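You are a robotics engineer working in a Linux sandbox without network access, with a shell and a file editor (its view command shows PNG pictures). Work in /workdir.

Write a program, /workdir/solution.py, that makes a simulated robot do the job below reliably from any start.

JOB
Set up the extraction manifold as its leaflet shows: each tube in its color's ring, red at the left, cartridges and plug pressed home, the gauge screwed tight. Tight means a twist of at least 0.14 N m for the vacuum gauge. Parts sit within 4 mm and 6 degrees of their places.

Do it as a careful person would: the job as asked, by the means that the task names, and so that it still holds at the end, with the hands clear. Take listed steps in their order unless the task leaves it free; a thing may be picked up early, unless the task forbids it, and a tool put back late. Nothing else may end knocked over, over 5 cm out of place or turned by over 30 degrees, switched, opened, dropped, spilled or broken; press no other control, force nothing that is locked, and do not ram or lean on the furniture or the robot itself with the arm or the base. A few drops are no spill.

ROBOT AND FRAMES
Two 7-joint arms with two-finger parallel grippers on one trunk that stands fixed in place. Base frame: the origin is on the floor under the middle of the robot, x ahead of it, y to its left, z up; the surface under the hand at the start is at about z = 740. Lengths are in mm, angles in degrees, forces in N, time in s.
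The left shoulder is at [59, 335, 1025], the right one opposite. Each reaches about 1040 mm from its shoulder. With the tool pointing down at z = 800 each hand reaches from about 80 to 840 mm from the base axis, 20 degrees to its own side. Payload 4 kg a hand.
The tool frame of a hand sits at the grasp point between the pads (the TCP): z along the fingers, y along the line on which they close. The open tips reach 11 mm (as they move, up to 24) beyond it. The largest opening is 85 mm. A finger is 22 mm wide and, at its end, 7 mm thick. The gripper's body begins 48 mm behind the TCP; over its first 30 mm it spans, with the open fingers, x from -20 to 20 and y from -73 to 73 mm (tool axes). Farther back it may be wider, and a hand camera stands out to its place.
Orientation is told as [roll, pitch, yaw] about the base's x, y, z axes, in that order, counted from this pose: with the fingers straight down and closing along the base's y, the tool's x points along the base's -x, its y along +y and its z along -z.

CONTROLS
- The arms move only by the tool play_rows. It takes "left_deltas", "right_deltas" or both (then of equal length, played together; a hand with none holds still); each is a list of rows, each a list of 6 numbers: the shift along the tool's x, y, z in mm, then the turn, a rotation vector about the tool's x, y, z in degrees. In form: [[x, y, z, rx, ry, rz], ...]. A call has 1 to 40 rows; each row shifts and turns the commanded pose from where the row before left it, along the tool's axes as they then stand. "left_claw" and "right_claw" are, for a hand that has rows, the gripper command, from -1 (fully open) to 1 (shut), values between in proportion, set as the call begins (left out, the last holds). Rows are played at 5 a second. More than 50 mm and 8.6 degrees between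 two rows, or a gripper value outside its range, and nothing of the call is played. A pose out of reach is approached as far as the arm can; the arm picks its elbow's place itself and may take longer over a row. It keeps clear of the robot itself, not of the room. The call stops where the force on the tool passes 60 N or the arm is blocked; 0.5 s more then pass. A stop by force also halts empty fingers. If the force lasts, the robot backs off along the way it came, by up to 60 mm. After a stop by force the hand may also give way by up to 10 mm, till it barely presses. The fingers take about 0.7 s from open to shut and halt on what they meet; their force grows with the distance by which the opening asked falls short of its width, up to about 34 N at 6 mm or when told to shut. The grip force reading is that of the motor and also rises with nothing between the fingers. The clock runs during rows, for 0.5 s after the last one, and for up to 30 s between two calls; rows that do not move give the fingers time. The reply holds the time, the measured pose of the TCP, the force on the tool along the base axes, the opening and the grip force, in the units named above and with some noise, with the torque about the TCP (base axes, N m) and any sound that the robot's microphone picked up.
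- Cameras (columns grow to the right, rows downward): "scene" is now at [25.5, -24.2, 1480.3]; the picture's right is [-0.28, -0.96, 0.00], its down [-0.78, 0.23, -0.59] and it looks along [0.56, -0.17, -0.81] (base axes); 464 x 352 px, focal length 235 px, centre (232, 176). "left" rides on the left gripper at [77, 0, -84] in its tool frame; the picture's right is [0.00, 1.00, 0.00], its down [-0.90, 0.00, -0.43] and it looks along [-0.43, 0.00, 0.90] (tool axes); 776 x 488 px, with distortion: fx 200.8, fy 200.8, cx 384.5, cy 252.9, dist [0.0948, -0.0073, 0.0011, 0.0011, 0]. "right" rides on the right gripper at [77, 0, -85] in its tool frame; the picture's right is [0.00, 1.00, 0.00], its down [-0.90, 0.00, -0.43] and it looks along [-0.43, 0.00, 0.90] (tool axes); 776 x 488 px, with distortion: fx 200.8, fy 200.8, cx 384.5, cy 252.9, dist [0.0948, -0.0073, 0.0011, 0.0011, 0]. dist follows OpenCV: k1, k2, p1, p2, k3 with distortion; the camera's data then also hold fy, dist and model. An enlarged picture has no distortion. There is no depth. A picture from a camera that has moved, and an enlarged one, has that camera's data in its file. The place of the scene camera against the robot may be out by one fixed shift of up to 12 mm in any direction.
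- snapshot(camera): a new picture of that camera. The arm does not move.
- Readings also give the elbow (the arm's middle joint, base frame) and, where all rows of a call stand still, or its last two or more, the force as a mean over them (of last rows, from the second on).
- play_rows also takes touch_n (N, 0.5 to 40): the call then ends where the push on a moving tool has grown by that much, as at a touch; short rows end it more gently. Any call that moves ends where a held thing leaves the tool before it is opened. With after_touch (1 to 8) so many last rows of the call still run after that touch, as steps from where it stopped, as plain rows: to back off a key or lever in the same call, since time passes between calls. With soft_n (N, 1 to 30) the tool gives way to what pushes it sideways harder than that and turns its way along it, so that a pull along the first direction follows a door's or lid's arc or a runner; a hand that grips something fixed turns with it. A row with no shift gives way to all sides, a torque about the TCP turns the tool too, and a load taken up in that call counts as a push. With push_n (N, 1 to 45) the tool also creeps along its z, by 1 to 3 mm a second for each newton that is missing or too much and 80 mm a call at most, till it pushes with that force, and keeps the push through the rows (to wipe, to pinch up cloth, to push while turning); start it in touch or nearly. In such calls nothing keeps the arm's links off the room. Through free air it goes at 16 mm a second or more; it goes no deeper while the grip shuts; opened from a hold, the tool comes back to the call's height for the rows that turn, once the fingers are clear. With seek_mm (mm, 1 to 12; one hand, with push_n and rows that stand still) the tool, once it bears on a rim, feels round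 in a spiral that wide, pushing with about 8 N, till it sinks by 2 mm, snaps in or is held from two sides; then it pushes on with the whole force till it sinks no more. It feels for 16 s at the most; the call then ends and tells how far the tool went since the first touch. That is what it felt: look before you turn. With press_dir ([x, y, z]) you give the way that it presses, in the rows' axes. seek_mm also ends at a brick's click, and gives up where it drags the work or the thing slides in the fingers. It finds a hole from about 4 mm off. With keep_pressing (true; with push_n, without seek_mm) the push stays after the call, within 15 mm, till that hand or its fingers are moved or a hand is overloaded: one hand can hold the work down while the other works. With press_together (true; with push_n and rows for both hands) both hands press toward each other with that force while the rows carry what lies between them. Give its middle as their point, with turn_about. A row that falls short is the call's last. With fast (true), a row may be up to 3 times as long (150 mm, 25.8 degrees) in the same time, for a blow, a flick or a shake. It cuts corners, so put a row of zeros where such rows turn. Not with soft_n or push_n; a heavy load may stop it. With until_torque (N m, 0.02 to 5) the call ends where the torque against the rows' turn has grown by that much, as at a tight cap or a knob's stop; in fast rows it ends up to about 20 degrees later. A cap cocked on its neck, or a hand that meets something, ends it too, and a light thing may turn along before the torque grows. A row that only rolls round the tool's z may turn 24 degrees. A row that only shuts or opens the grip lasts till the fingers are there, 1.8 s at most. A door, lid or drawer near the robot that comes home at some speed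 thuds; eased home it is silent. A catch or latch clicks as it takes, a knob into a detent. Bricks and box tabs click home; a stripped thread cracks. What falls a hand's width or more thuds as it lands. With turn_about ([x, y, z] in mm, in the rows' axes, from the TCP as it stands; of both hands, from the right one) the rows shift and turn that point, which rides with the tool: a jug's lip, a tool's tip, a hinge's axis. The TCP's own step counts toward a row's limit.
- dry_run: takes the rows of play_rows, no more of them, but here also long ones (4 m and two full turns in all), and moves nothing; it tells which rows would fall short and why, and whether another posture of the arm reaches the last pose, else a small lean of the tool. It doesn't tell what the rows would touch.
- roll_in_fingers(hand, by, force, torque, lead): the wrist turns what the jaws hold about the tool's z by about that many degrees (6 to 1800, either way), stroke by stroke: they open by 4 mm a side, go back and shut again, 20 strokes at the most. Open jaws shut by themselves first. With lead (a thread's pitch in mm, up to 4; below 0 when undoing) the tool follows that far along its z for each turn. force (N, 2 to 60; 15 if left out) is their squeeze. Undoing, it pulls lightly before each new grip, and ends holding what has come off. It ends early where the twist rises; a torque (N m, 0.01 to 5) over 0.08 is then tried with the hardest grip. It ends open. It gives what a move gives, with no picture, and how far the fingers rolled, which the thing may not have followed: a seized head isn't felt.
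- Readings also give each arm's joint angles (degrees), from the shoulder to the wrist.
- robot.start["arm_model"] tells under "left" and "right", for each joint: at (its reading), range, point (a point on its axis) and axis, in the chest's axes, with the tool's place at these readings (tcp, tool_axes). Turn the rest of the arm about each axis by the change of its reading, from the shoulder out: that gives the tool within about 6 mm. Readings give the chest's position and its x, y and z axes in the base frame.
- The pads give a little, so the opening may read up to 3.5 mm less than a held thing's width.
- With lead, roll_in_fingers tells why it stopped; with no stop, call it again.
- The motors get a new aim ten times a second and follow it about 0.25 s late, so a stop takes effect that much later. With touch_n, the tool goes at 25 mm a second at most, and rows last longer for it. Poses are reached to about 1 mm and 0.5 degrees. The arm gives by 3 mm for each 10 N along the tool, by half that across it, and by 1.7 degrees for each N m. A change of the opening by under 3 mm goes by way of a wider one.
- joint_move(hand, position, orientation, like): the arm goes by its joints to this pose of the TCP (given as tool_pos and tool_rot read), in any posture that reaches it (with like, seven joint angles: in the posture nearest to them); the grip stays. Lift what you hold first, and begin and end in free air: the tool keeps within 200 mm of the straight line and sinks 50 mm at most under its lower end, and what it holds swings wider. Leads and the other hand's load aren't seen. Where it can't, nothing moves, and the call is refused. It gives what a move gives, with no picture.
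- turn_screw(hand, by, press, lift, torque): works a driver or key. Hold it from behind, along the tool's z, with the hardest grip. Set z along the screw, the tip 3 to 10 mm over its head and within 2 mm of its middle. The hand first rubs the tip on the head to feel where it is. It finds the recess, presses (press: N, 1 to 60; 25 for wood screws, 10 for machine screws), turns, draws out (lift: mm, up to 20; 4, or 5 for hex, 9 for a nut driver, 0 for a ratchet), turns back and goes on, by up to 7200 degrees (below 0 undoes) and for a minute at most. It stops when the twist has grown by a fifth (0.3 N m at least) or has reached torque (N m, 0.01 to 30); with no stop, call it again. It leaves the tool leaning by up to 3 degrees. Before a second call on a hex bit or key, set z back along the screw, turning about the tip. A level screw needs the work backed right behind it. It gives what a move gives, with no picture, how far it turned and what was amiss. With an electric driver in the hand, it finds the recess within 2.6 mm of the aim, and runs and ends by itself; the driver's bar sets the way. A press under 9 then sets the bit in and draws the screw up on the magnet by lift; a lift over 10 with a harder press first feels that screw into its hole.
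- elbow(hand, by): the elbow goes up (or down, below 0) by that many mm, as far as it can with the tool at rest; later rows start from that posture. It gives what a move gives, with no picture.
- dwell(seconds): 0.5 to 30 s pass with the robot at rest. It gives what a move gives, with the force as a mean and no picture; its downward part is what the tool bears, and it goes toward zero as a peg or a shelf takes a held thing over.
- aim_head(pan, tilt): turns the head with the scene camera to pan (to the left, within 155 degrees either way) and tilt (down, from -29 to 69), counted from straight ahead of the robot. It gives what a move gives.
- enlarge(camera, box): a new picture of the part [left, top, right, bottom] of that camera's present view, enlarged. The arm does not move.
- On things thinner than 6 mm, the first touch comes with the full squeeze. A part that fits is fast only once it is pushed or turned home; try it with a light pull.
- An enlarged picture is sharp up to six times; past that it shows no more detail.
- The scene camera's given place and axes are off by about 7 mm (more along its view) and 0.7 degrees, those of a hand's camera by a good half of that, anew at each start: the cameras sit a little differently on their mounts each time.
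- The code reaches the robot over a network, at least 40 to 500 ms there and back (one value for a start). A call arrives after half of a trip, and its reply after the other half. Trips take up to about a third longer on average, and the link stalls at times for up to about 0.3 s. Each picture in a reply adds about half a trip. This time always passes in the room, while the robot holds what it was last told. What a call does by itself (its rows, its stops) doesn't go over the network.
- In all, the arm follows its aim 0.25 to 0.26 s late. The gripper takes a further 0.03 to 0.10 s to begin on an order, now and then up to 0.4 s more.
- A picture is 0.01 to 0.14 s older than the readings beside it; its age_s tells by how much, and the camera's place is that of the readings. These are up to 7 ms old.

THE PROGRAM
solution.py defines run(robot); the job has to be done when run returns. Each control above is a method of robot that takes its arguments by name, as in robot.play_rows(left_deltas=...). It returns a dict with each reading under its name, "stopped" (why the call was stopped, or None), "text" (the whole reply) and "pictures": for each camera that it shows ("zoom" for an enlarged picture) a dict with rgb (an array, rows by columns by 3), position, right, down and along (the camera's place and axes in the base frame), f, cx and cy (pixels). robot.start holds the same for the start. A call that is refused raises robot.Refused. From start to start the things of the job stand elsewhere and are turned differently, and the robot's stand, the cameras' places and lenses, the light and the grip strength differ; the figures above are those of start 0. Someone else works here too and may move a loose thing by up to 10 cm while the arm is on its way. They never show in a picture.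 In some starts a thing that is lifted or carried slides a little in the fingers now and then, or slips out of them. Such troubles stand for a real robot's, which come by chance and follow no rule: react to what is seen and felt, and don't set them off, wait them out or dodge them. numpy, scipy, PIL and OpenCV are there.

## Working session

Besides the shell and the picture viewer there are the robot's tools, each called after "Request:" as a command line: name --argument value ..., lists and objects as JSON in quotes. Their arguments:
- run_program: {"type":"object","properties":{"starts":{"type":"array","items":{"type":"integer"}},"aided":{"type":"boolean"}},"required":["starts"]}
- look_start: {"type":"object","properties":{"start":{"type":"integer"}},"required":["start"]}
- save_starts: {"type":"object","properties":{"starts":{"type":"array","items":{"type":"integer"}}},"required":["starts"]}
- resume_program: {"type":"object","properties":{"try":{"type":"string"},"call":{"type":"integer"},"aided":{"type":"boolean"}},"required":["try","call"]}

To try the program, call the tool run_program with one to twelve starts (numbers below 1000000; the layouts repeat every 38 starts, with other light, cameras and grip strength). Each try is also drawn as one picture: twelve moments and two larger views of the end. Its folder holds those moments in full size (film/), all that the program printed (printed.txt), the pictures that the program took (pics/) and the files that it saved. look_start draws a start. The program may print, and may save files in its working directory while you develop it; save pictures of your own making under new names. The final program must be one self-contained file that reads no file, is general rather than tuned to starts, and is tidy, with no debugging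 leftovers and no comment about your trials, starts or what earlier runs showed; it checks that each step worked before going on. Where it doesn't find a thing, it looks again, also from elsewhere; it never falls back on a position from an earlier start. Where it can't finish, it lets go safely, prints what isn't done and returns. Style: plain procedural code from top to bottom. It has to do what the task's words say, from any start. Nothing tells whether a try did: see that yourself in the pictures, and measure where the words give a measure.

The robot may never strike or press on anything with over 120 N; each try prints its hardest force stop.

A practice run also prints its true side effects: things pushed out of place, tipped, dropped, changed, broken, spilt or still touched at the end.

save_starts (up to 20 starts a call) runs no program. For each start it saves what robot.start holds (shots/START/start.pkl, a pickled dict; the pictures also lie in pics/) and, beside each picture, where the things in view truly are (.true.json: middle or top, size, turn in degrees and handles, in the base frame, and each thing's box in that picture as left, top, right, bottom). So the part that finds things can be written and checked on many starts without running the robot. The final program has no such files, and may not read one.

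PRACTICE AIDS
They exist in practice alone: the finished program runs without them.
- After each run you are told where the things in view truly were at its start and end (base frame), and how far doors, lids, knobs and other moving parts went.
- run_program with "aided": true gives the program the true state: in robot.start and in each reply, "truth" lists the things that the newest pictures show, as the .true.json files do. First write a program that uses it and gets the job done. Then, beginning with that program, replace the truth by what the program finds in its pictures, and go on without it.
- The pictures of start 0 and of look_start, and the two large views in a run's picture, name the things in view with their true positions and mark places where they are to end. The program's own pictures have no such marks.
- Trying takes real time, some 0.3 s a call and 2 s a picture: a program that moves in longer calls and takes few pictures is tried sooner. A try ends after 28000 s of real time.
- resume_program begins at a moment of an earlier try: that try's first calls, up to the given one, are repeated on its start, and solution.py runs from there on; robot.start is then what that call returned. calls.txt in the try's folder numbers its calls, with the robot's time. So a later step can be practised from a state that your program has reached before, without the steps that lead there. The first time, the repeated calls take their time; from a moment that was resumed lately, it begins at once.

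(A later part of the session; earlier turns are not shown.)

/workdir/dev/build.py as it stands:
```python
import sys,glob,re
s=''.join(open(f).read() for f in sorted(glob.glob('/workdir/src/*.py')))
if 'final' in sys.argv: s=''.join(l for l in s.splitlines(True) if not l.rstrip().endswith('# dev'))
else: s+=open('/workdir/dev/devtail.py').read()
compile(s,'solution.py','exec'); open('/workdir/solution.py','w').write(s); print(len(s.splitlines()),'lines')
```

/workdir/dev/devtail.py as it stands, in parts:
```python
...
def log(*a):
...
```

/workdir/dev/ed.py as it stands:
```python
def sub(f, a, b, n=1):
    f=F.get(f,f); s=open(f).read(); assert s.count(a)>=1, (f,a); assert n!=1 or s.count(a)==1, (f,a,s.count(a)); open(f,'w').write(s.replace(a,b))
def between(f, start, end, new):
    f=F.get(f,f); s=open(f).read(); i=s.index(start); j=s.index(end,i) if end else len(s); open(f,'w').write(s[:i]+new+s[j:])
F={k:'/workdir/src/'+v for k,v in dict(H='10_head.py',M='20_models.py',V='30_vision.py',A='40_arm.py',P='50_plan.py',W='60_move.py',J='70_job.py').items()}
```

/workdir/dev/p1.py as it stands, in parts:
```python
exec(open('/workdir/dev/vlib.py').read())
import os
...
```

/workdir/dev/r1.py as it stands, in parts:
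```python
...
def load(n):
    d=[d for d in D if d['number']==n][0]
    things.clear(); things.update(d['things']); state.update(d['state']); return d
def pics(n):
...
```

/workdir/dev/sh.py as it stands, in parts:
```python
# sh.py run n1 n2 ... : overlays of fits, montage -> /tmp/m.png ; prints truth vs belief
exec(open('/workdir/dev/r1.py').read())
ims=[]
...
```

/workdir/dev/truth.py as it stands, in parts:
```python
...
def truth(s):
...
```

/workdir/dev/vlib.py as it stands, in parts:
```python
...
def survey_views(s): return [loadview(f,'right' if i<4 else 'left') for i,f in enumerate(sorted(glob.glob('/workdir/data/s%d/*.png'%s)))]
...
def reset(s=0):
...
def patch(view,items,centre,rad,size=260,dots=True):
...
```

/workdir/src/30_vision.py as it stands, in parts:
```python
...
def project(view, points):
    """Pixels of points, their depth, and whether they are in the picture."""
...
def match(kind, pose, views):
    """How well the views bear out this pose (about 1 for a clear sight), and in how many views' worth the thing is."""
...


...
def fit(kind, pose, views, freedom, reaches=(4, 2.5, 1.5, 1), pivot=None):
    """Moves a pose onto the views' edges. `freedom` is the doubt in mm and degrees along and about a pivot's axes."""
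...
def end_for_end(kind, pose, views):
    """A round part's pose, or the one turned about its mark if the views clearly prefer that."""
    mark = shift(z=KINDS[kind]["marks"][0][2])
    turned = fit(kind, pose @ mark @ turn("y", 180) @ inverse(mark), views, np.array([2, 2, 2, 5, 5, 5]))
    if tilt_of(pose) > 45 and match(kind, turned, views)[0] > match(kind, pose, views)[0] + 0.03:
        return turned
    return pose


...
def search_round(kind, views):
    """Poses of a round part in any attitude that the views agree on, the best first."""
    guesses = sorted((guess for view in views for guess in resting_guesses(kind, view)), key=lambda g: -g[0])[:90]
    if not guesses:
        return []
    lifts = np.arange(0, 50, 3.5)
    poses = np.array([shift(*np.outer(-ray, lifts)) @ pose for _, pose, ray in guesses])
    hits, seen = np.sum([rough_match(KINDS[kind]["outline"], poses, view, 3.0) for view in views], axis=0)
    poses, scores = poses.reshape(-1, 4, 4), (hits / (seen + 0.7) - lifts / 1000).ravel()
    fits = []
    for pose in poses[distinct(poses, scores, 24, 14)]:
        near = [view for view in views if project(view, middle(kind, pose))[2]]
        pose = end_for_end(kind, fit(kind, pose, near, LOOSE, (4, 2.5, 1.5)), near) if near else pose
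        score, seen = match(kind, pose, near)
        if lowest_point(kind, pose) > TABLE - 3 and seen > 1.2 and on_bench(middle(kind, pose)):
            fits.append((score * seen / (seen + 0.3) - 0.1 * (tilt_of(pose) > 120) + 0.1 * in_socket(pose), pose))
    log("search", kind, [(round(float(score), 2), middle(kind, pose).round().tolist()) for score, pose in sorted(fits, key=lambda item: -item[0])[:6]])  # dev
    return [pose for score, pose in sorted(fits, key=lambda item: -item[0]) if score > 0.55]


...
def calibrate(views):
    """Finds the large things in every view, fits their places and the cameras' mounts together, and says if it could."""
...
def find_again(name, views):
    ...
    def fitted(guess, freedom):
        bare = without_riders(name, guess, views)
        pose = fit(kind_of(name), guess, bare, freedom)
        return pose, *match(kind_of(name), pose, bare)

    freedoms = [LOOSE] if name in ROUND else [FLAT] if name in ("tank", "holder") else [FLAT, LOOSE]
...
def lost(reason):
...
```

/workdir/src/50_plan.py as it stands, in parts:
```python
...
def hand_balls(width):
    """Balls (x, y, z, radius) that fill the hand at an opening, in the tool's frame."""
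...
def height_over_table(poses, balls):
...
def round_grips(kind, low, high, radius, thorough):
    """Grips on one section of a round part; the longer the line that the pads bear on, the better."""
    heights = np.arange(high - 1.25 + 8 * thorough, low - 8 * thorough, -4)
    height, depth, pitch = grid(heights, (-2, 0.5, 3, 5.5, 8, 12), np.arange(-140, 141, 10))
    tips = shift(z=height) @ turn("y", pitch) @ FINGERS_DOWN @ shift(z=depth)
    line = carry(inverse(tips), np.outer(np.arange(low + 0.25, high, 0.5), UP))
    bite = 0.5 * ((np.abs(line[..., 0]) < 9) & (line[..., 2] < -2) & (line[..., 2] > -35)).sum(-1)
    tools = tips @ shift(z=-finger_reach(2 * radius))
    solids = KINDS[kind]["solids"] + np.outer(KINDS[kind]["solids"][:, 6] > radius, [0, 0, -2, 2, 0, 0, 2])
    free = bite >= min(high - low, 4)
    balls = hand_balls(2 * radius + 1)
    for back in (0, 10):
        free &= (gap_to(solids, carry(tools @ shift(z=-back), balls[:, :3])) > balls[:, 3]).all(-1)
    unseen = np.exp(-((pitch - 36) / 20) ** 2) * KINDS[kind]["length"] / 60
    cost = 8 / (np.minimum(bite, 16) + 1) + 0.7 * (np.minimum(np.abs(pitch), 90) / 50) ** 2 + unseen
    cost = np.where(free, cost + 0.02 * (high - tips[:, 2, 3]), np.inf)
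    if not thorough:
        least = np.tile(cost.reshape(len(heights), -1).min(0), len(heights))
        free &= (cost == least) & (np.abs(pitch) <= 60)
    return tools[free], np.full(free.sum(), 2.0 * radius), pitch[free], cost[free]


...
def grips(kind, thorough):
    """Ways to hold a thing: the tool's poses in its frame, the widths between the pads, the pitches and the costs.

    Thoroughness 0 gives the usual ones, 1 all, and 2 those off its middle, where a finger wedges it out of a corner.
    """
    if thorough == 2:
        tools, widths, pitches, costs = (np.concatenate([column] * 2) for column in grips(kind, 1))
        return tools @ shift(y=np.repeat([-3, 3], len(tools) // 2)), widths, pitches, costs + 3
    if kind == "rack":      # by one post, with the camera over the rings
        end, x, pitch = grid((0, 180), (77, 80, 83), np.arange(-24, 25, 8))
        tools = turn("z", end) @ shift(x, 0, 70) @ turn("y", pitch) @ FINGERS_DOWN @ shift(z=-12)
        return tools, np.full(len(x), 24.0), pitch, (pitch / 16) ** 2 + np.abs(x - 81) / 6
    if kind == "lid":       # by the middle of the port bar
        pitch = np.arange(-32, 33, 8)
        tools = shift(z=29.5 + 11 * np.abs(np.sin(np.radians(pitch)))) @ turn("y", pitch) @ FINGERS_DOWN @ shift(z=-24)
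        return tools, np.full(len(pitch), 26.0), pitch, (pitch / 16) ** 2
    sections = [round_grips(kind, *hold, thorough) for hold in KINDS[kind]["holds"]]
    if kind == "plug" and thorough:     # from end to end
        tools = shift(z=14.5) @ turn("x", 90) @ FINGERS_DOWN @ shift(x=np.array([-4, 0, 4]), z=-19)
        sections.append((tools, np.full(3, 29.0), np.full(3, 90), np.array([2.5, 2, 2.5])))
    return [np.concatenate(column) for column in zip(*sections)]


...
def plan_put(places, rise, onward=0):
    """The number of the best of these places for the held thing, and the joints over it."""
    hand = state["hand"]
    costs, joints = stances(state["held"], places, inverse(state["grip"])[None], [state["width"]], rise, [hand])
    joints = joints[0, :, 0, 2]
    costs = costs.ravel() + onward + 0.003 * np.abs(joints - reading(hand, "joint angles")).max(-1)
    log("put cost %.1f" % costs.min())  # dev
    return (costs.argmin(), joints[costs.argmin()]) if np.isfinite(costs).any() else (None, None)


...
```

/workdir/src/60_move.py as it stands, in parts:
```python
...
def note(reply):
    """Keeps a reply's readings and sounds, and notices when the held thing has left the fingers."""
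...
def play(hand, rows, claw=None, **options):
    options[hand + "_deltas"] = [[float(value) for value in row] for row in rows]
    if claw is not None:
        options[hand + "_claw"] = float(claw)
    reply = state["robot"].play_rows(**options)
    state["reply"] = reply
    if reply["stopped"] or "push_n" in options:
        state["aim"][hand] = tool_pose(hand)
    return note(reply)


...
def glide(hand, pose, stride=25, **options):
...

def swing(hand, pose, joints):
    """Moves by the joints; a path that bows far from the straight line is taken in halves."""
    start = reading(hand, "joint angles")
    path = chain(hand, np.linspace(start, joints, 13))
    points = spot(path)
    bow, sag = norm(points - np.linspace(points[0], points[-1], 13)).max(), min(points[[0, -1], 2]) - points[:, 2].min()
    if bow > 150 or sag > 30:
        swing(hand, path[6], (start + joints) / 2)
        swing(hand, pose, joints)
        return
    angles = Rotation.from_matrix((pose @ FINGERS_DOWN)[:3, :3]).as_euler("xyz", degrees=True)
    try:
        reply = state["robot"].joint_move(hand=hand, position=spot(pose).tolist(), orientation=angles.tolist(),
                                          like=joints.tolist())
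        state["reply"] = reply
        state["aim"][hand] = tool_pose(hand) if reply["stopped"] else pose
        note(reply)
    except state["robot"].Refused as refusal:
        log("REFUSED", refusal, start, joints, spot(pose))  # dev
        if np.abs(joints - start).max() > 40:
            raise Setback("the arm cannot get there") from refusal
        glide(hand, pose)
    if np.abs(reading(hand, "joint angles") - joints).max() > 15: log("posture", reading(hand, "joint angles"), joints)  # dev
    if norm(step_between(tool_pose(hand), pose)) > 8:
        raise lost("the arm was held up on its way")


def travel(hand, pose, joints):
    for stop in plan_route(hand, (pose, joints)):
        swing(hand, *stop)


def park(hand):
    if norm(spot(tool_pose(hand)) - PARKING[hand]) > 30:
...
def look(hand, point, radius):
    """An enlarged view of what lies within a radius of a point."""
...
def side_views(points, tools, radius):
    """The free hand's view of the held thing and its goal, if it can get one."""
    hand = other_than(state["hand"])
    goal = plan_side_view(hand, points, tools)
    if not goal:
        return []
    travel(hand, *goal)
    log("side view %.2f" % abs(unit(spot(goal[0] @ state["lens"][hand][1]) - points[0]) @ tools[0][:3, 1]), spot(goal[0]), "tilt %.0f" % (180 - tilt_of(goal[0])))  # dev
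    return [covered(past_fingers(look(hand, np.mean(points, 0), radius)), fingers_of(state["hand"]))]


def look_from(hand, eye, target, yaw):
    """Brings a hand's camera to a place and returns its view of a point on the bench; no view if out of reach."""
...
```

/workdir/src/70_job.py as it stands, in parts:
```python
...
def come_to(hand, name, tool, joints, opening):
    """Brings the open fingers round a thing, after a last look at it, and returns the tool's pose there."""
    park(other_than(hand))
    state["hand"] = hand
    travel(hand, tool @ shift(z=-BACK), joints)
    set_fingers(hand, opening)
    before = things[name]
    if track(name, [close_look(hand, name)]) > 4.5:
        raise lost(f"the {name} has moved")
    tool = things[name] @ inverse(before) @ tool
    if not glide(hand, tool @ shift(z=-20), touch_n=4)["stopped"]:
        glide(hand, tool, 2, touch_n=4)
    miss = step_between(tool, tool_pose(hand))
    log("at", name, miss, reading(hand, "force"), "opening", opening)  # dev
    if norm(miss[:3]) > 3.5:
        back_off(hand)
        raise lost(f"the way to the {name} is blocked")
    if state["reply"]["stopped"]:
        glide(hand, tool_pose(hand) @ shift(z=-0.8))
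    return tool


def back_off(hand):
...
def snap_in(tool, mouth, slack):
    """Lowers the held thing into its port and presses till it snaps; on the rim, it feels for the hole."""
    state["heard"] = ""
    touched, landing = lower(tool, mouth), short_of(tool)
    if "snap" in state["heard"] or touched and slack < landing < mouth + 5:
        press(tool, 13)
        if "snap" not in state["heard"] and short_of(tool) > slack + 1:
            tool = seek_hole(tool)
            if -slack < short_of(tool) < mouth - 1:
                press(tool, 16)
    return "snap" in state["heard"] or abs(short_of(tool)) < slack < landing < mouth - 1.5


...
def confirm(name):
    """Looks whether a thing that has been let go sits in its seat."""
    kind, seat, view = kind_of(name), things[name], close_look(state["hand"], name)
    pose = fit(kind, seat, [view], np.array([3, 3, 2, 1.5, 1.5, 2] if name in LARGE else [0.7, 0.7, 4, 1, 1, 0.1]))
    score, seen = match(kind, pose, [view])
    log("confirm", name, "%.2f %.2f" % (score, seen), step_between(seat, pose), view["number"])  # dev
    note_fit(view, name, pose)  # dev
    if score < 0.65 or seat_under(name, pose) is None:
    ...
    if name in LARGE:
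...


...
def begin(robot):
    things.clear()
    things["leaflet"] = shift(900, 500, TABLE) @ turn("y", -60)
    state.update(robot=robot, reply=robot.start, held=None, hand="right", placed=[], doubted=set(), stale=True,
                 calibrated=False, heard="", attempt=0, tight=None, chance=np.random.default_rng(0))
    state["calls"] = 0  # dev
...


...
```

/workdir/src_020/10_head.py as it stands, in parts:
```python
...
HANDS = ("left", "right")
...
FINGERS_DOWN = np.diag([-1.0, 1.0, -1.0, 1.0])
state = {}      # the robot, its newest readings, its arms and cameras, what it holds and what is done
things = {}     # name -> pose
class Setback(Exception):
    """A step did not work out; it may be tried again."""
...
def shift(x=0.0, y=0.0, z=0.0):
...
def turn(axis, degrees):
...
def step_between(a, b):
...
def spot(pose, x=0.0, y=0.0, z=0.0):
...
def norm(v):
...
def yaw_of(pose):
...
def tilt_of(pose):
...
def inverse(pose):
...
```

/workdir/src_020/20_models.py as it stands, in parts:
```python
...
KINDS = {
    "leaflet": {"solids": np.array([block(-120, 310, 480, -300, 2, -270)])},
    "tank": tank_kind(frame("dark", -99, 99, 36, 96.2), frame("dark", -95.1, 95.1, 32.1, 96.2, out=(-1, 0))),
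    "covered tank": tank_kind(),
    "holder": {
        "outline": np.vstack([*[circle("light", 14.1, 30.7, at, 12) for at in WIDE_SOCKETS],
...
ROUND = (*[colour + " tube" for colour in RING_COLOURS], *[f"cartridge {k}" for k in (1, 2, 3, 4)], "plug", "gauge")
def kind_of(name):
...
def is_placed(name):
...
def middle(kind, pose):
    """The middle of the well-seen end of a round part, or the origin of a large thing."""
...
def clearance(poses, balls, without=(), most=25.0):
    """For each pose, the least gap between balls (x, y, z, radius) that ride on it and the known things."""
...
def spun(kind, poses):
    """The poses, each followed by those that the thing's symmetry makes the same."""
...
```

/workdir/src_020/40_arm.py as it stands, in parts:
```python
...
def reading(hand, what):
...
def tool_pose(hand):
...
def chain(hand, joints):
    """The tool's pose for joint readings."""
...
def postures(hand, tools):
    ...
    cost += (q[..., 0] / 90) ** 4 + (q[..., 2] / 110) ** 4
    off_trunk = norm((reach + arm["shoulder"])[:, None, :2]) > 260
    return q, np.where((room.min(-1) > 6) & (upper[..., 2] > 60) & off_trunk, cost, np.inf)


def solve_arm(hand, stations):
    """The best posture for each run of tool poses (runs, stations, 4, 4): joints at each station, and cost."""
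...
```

```bash
cd /workdir; python - <<'E'
exec(open('dev/ed.py').read())
between('W','def swing(hand, pose, joints):','def travel(','''def swing(hand, pose, joints):
    """Moves by the joints; a path that bows far from the straight line, or is refused, is taken in halves."""
    start = reading(hand, "joint angles")
    path = chain(hand, np.linspace(start, joints, 13))
    points = spot(path)
    bow, sag = norm(points - np.linspace(points[0], points[-1], 13)).max(), min(points[[0, -1], 2]) - points[:, 2].min()
    if bow > 150 or sag > 30 or not try_joint_move(hand, pose, joints):
        if np.abs(joints - start).max() < 20:
            glide(hand, pose, touch_n=8)
        else:
            swing(hand, path[6], (start + joints) / 2)
            if np.abs(joints - reading(hand, "joint angles")).max() > 0.8 * np.abs(joints - start).max():
                raise Setback("the arm cannot get there")
            swing(hand, pose, joints)
    if np.abs(reading(hand, "joint angles") - joints).max() > 15: log("posture", reading(hand, "joint angles"), joints)  # dev
    if norm(step_between(tool_pose(hand), pose)) > 8:
        raise lost("the arm was held up on its way")


def try_joint_move(hand, pose, joints):
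    angles = Rotation.from_matrix((pose @ FINGERS_DOWN)[:3, :3]).as_euler("xyz", degrees=True)
    try:
        state["reply"] = state["robot"].joint_move(hand=hand, position=spot(pose).tolist(),
                                                   orientation=angles.tolist(), like=joints.tolist())
    except state["robot"].Refused:
        log("REFUSED", hand, reading(hand, "joint angles"), joints, spot(pose))  # dev
        return False
    state["aim"][hand] = tool_pose(hand) if state["reply"]["stopped"] else pose
    note(state["reply"])
    return True


''')
sub('W','''    if reply["stopped"] or "push_n" in options:''','''    if reply["stopped"] or "push_n" in options or "until_torque" in options:''')
sub('W','''    travel(hand, *goal)
    log("side view''','''    try:
        travel(hand, *goal)
    except Setback:
        park(hand)
        return []
    log("side view''')
sub('A','''    off_trunk = norm((reach + arm["shoulder"])[:, None, :2]) > 260
    return q, np.where((room.min(-1) > 6) & (upper[..., 2] > 60) & off_trunk, cost, np.inf)''','''    elbow, wrist = (arm["shoulder"] + upper)[..., :2], (arm["shoulder"] + reach)[:, None, :2]
    off_trunk = np.minimum(np.minimum(norm(elbow), norm(elbow + wrist) / 2) - 210, norm(wrist) - 260)
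    cost += 2 * np.exp(-off_trunk.clip(0) / 30)
    return q, np.where((room.min(-1) > 6) & (upper[..., 2] > 60) & (off_trunk > 0), cost, np.inf)''')
sub('J','''    if "snap" in state["heard"] or touched and slack < landing < mouth + 5:''','''    if "snap" in state["heard"] or touched and -4 < landing < mouth + 5:''')
sub('J','''[0.7, 0.7, 4, 1, 1, 0.1]''','''[0.7, 0.7, 1, 1, 1, 0.1]''')
sub('V','''        pose = fit(kind_of(name), guess, bare, freedom)
''','''        pose = fit(kind_of(name), guess, bare, freedom)
        pose = end_for_end(kind_of(name), pose, views) if name in ROUND else pose
''')
sub('V','''    mark = shift(z=KINDS[kind]["marks"][0][2])
    turned = fit(kind, pose @ mark @ turn("y", 180) @ inverse(mark), views, np.array([2, 2, 2, 5, 5, 5]))
    if tilt_of(pose) > 45 and match(kind, turned, views)[0] > match(kind, pose, views)[0] + 0.03:
        return turned
    return pose
''','''    if not 45 < tilt_of(pose) < 135:
        return pose
    mark = shift(z=KINDS[kind]["marks"][0][2])
    turned = fit(kind, pose @ mark @ turn("y", 180) @ inverse(mark), views, np.array([2, 2, 2, 5, 5, 5]))
    return turned if match(kind, turned, views)[0] > match(kind, pose, views)[0] + 0.03 else pose
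''')
sub('V','''"""A round part's pose, or the one turned about its mark if the views clearly prefer that."""''','''"""The pose of a round part, or, if it lies and the views prefer that, the one turned about its mark."""''')
sub('V','''    log("search", kind,''','''    log("search", kind,''')
sub('V','''    return [pose for score, pose in sorted(fits, key=lambda item: -item[0]) if score > 0.55]''','''    fits = [(score - 0.3 * sum(norm(spot(pose) - spot(other)) < 10 for other in state["missed"]), pose)
            for score, pose in fits if score > 0.55]
    return [pose for _, pose in sorted(fits, key=lambda item: -item[0])]''')
sub('J','''        back_off(hand)
        raise lost(f"the fingers did not get hold of the {name}")''','''        back_off(hand)
        if name in ROUND and not is_placed(name):
            state["missed"].append(things.pop(name))
        raise lost(f"the fingers did not get hold of the {name}")''')
sub('J','''placed=[], doubted=set(), stale=True,
                 calibrated=False,''','''placed=[], missed=[], doubted=set(),
                 stale=True, calibrated=False,''')
s=open('dev/r1.py').read().replace("state.update(d['state']);","state.update(d['state']); state.setdefault('missed',[]);"); open('dev/r1.py','w').write(s)
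E
python dev/build.py; export OMP_NUM_THREADS=1 OPENBLAS_NUM_THREADS=1; (python dev/p1.py 3 6 8 12 15 > /tmp/a &  python dev/p1.py 17 22 26 27 30 > /tmp/b; wait); cat /tmp/a /tmp/b
```

```text
1735 lines
3 miss [] 0s: rac:r2.9/0 red:r2.3/-20 yel:r2.0/-10 gre:r2.7/-30 blu:r2.2/-10 lid:r0.6/0 car:r2.5/-40 car:r2.5/-40 car:l4.4/-60 car:r6.5/-40 plu:r3.2/-20 gau:l2.5/-30 screw:l60/8 23s
6 miss [] 0s: rac:r3.2/0 red:r2.3/-20 yel:r1.8/-10 gre:r2.6/-30 blu:r2.2/-10 lid:r1.3/-8 car:r2.4/-40 car:r3.8/-60 car:l4.3/80 car:l8.9/-70F plu:r4.1/-50 gau:r3.0/40 screw:r60/8 17s
8 miss [] 0s: rac:r2.7/0 red:r2.9/-20 yel:r2.0/-10 gre:l2.5/-10 blu:l2.1/-10 lid:r2.6/-16 car:r2.4/-40 car:r3.4/-70 car:r4.7/80 car:r5.3/-70 plu:INF(15.5) gau:l2.7/-10 screw:l60/8 20s
12 miss [] 0s: rac:r3.1/0 red:r2.2/-20 yel:r2.1/-10 gre:r2.6/-30 blu:r2.2/-20 lid:l1.8/8 car:l2.4/-40 car:l2.5/-40 car:l4.3/-90 car:l9.1/-60 plu:l3.4/-30 gau:l2.3/-20 screw:r60/8 19s
15 miss [] 0s: rac:r2.8/0 red:r3.0/-30 yel:r2.2/-10 gre:r2.6/-30 blu:r2.2/-20 LEAN4.9 lid:r1.7/-16 car:r2.1/-40 car:r2.5/-40 car:r3.2/-20F car:l4.1/70 plu:r3.8/-40 gau:r3.1/40 screw:r60/8 26s
17 miss [] 0s: rac:r3.1/0 red:r2.4/-10 yel:r1.8/0 gre:r1.9/-10 blu:r2.2/-10 lid:r0.7/0 car:r2.4/-40 car:r3.5/-60 car:r4.1/-90 car:r6.6/-90 plu:r3.5/10 gau:INF(7.6) screw:r60/8 19s
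22 miss [] 0s: rac:r3.1/0 red:r2.4/-10 yel:r1.8/0 gre:r1.9/-10 blu:r2.1/-10 lid:r0.7/0 car:r2.4/-40 car:r3.0/-60 car:r4.6/-70 car:r7.9/-50F plu:r3.9/-10 gau:r2.3/-20 screw:r60/8 17s
26 miss [] 0s: rac:r3.5/0 red:r2.5/-10 yel:r2.0/0 gre:r2.3/-20 blu:r2.2/-10 lid:r0.8/0 car:r2.5/-40 car:r2.5/-40 car:r3.7/-70 car:r4.3/-70 plu:r3.0/-10 gau:INF(10.2) screw:r60/8 20s
27 miss [] 0s: rac:r2.9/0 red:r2.5/-10 yel:r1.8/0 gre:r2.2/-20 blu:r2.2/-10 lid:r0.8/0 car:r2.4/-40 car:r2.5/-40 car:r3.6/-50 car:r4.2/-70 plu:r3.3/-50 gau:l3.3/-10 screw:l60/8 19s
30 miss [] 0s: rac:r3.0/0 red:r2.9/-20 yel:r2.0/-10 gre:l2.5/-10 blu:l2.1/-10 lid:l1.0/-8 car:l2.4/-40 car:l2.7/-50 car:l4.1/-80 car:l5.6/-90 plu:INF(inf) gau:l2.7/-10 screw:l60/8 22s
```

```bash
cd /workdir; export OMP_NUM_THREADS=1; python - <<'E'
exec(open('/workdir/dev/vlib.py').read())
reset(30); things.update(pickle.load(open('data/world30.pkl','rb')))
H=things['holder']; P=things['plug']; L=inverse(H)@P
print('holder',spot(H),yaw_of(H),'plug local origin',spot(L),'axis',L[:3,2])
print([t for t in truth(30) if 'plug' in t['name']] if isinstance(truth(30),list) else truth(30))
V=survey_views(30); calibrate(V)
ims=[patch(v,[('plug',P)],middle('plug',P),60,size=300,dots=False) for v in V if project(v,middle('plug',P))[2]]
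Image.fromarray(np.hstack(ims[-4:])).save('/tmp/m.png')
E
```

```text
holder [628.04 151.76 740.06] -83.25125503603758 plug local origin [17.53 76.04 12.36] axis [-0.49 -0.87  0.02]
[{'name': 'vent plug', 'centre': [692.0, 149.0, 753.0], 'size': [16.0, 16.0, 29.0], 'yaw': 67.0, 'tilt': 90, 'foot_top_z': [742.0, 764.0]}]
```

View /tmp/m.png

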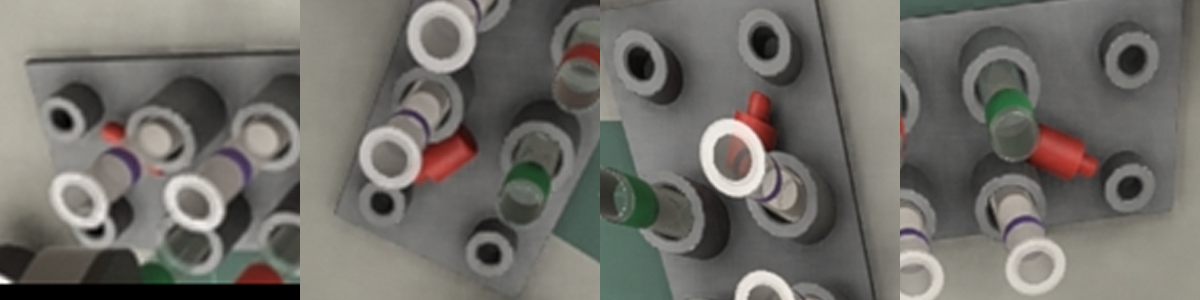

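```bash
cd /workdir; export OMP_NUM_THREADS=1; python - <<'E'
exec(open('/workdir/dev/vlib.py').read())
reset(30); things.update(pickle.load(open('data/world30.pkl','rb')))
for n in ROUND[:8]: things.pop(n)
for lvl in (1,2):
    tools,widths,pitches,costs=grips('plug',lvl); poses=spun('plug',things['plug'])
    T=(poses[:,None]@tools).reshape(-1,4,4); Wd=np.tile(widths,len(poses)); ok=height_over_table(T,hand_balls(Wd+8))>0.8
    idx=np.nonzero(ok)[0]
    G=np.array([clearance(shift(z=up)@T[idx]@shift(z=-back),hand_balls(Wd[idx]+op),['plug']) for back,up,op in ((0,0,4),(0,0,0),(14,0,4),(32,0,4),(0,9,0))]).T
    o=np.argsort(-G.min(1))[:8]; q,c=zip(*[solve_arm(h,T[idx[o]][:,None]) for h in HANDS])
    print(lvl,len(tools),(G.min(1)>.6).sum())
    for j,k in enumerate(o): print('  ',G[k].round(1),'pitch',pitches[idx[k]%len(tools)],'w',Wd[idx[k]],'tilt %.0f'%(180-tilt_of(T[idx[k]])),'tip',spot(tools[idx[k]%len(tools)],z=24).round(1),[round(x[j],1) for x in c], 'cost %.1f'%costs[idx[k]%len(tools)])
E
```

```text
1 1015 0
   [-0.8 -0.6 -0.9 10.8  0.1] pitch 80.0 w 16.0 tilt 17 tip [-3.   0.   6.2] [np.float64(0.4), np.float64(inf)] cost 3.2
   [-0.8 -0.6 -0.9 10.8  0.1] pitch -80.0 w 16.0 tilt 17 tip [3.  0.  6.2] [np.float64(0.0), np.float64(inf)] cost 3.2
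   [-0.9 -0.1  1.  13.7 -0.1] pitch -90.0 w 16.0 tilt 15 tip [3.  0.  6.8] [np.float64(0.0), np.float64(inf)] cost 3.8
   [-0.9 -0.1  1.  13.7 -0.1] pitch 90.0 w 16.0 tilt 15 tip [-3.   0.   6.8] [np.float64(1.2), np.float64(inf)] cost 3.8
   [-1.  -0.1 -0.8  9.6 -0.1] pitch 90.0 w 16.0 tilt 1 tip [-3.   0.   6.8] [np.float64(2.3), np.float64(inf)] cost 3.8
   [-1.  -0.1 -0.8  9.6 -0.1] pitch -90.0 w 16.0 tilt 1 tip [3.  0.  6.8] [np.float64(0.0), np.float64(inf)] cost 3.8
   [-1.  -0.1 -0.8  7.1 -0.1] pitch 90.0 w 16.0 tilt 1 tip [-5.5  0.   6.8] [np.float64(2.3), np.float64(inf)] cost 3.8
   [-1.  -0.1 -0.8  7.1 -0.1] pitch -90.0 w 16.0 tilt 1 tip [5.5 0.  6.8] [np.float64(0.0), np.float64(inf)] cost 3.8
2 2030 0
   [0.4 1.6 0.6 9.8 1.6] pitch 90.0 w 16.0 tilt 1 tip [-3.   3.   6.8] [np.float64(2.3), np.float64(inf)] cost 6.8
   [0.4 1.6 0.6 9.8 1.6] pitch -90.0 w 16.0 tilt 1 tip [ 3.  -3.   6.8] [np.float64(0.0), np.float64(inf)] cost 6.8
   [0.4 1.5 0.6 7.3 1.5] pitch -90.0 w 16.0 tilt 1 tip [ 5.5 -3.   6.8] [np.float64(0.0), np.float64(inf)] cost 6.8
   [0.4 1.5 0.6 7.3 1.5] pitch 90.0 w 16.0 tilt 1 tip [-5.5  3.   6.8] [np.float64(2.3), np.float64(inf)] cost 6.8
   [-0.2  0.1  2.1 10.2  1.1] pitch 100.0 w 16.0 tilt 11 tip [-5.4  3.   7.7] [np.float64(inf), np.float64(inf)] cost 6.7
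   [-0.2  0.1  2.1 10.2  1.1] pitch -100.0 w 16.0 tilt 11 tip [ 5.4 -3.   7.7] [np.float64(inf), np.float64(inf)] cost 6.7
   [-0.6 -0.1  2.8 13.9  1.5] pitch -90.0 w 16.0 tilt 15 tip [ 3.  -3.   6.8] [np.float64(0.0), np.float64(inf)] cost 6.8
   [-0.6 -0.1  2.8 13.9  1.5] pitch 90.0 w 16.0 tilt 15 tip [-3.   3.   6.8] [np.float64(1.2), np.float64(inf)] cost 6.8
```

```bash
cd /workdir; python - <<'E'
exec(open('dev/ed.py').read())
sub('P','low - 8 * thorough, -4)','low - 8 * thorough, -4 if high - low > 20 else -2)')
sub('P','np.repeat([-3, 3], len(tools) // 2)','np.repeat([-2, 2], len(tools) // 2)')
E
export OMP_NUM_THREADS=1; python - <<'E'
exec(open('/workdir/dev/vlib.py').read())
reset(30); things.update(pickle.load(open('data/world30.pkl','rb')))
for n in ROUND[:8]: things.pop(n)
for lvl in (1,2):
    tools,widths,pitches,costs=grips('plug',lvl); poses=spun('plug',things['plug'])
    T=(poses[:,None]@tools).reshape(-1,4,4); Wd=np.tile(widths,len(poses)); ok=height_over_table(T,hand_balls(Wd+8))>0.8
    idx=np.nonzero(ok)[0]
    G=np.array([clearance(shift(z=up)@T[idx]@shift(z=-back),hand_balls(Wd[idx]+op),['plug']) for back,up,op in ((0,0,4),(0,0,0),(14,0,4),(32,0,4),(0,9,0))]).T
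    o=np.argsort(-G.min(1))[:8:2]; q,c=zip(*[solve_arm(h,T[idx[o]][:,None]) for h in HANDS])
    print(lvl,len(tools),(G.min(1)>.6).sum())
    for j,k in enumerate(o): print('  ',G[k].round(1),'pitch',pitches[idx[k]%len(tools)],'w',Wd[idx[k]],'tilt %.0f'%(180-tilt_of(T[idx[k]])),'tip',spot(tools[idx[k]%len(tools)],z=24).round(1),[round(x[j],1) for x in c], 'cost %.1f'%costs[idx[k]%len(tools)])
E
python dev/p1.py 30 8
```

```text
1 2027 4
   [0.9 1.7 1.1 9.8 1.7] pitch 90.0 w 16.0 tilt 1 tip [-3.   0.   4.8] [np.float64(2.4), np.float64(inf)] cost 4.2
   [0.8 1.6 1.1 7.4 1.6] pitch 90.0 w 16.0 tilt 1 tip [-5.5  0.   4.8] [np.float64(2.3), np.float64(inf)] cost 4.2
   [ 0.1  0.7  2.7 14.2  1.7] pitch -90.0 w 16.0 tilt 15 tip [3.  0.  4.8] [np.float64(0.0), np.float64(inf)] cost 4.2
   [0.1 0.7 0.4 4.6 1.9] pitch 90.0 w 16.0 tilt 15 tip [-3.   0.   4.8] [np.float64(1.5), np.float64(inf)] cost 4.2
2 4054 6
   [1.6 1.3 1.8 7.6 1.3] pitch -90.0 w 16.0 tilt 1 tip [ 5.5 -2.   4.8] [np.float64(0.0), np.float64(inf)] cost 7.2
   [ 1.7  1.3  1.9 10.   1.3] pitch 90.0 w 16.0 tilt 1 tip [-3.   2.   4.8] [np.float64(2.3), np.float64(inf)] cost 7.2
   [0.7 0.9 0.9 5.1 0.9] pitch 90.0 w 16.0 tilt 15 tip [-3.   2.   4.8] [np.float64(1.5), np.float64(inf)] cost 7.2
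   [ 0.4  0.7  1.8 14.2  0.7] pitch 90.0 w 16.0 tilt 15 tip [-3.  -2.   4.8] [np.float64(1.2), np.float64(inf)] cost 7.2
30 miss [] 0s: rac:r3.0/0 red:r2.9/-20 yel:r2.0/-10 gre:l2.5/-10 blu:l2.1/-10 lid:l1.0/-8 car:l2.4/-40 car:l2.7/-50 car:l4.1/-80 car:l5.6/-90 plu:INF(20.2) gau:l2.7/-10 screw:l60/8 26s
8 miss [] 0s: rac:r2.7/0 red:r2.9/-20 yel:r2.0/-10 gre:l2.5/-10 blu:l2.1/-10 lid:r2.6/-16 car:r2.4/-40 car:r3.4/-70 car:r4.7/80 car:r5.3/-70 plu:INF(15.2) gau:l2.8/-10 screw:l60/8 22s
```

```bash
cd /workdir; python dev/build.py
cat > dev/sum.py <<'E'
import sys,glob,re
for d in sorted(glob.glob('/workdir/runs/%s_*'%sys.argv[1])):
    L=open(d+'/log.txt').read().splitlines()
    print('==',d.split('/')[-1],L[-1][:40],'refused',sum('REFUSED' in l for l in L),'sought',sum('sought' in l for l in L),'lowered',sum('lowered' in l for l in L),'sides',sum('side view' in l for l in L),'thud',sum('thud' in l for l in L))
    for l in L:
        if 'SETBACK' in l or 'Error' in l or 'posture' in l: print('    ',l[:110])
E
cat > dev/lg.sh <<'E'
# lg.sh run from to : terse log between call numbers
awk -v a=$2 -v b=$3 '/^\[/{n=substr($1,2)+0} n>=a&&n<=b' /workdir/runs/$1/log.txt | grep -v -e '^  ' -e route -e 'put cost' -e 'force on the tool changed' -e '\] refresh' -e '\]     \[' -e '\] search' -e 'side view' -e '\] stroke' | cut -c1-${4:-150}
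E
```

```text
1735 lines
```

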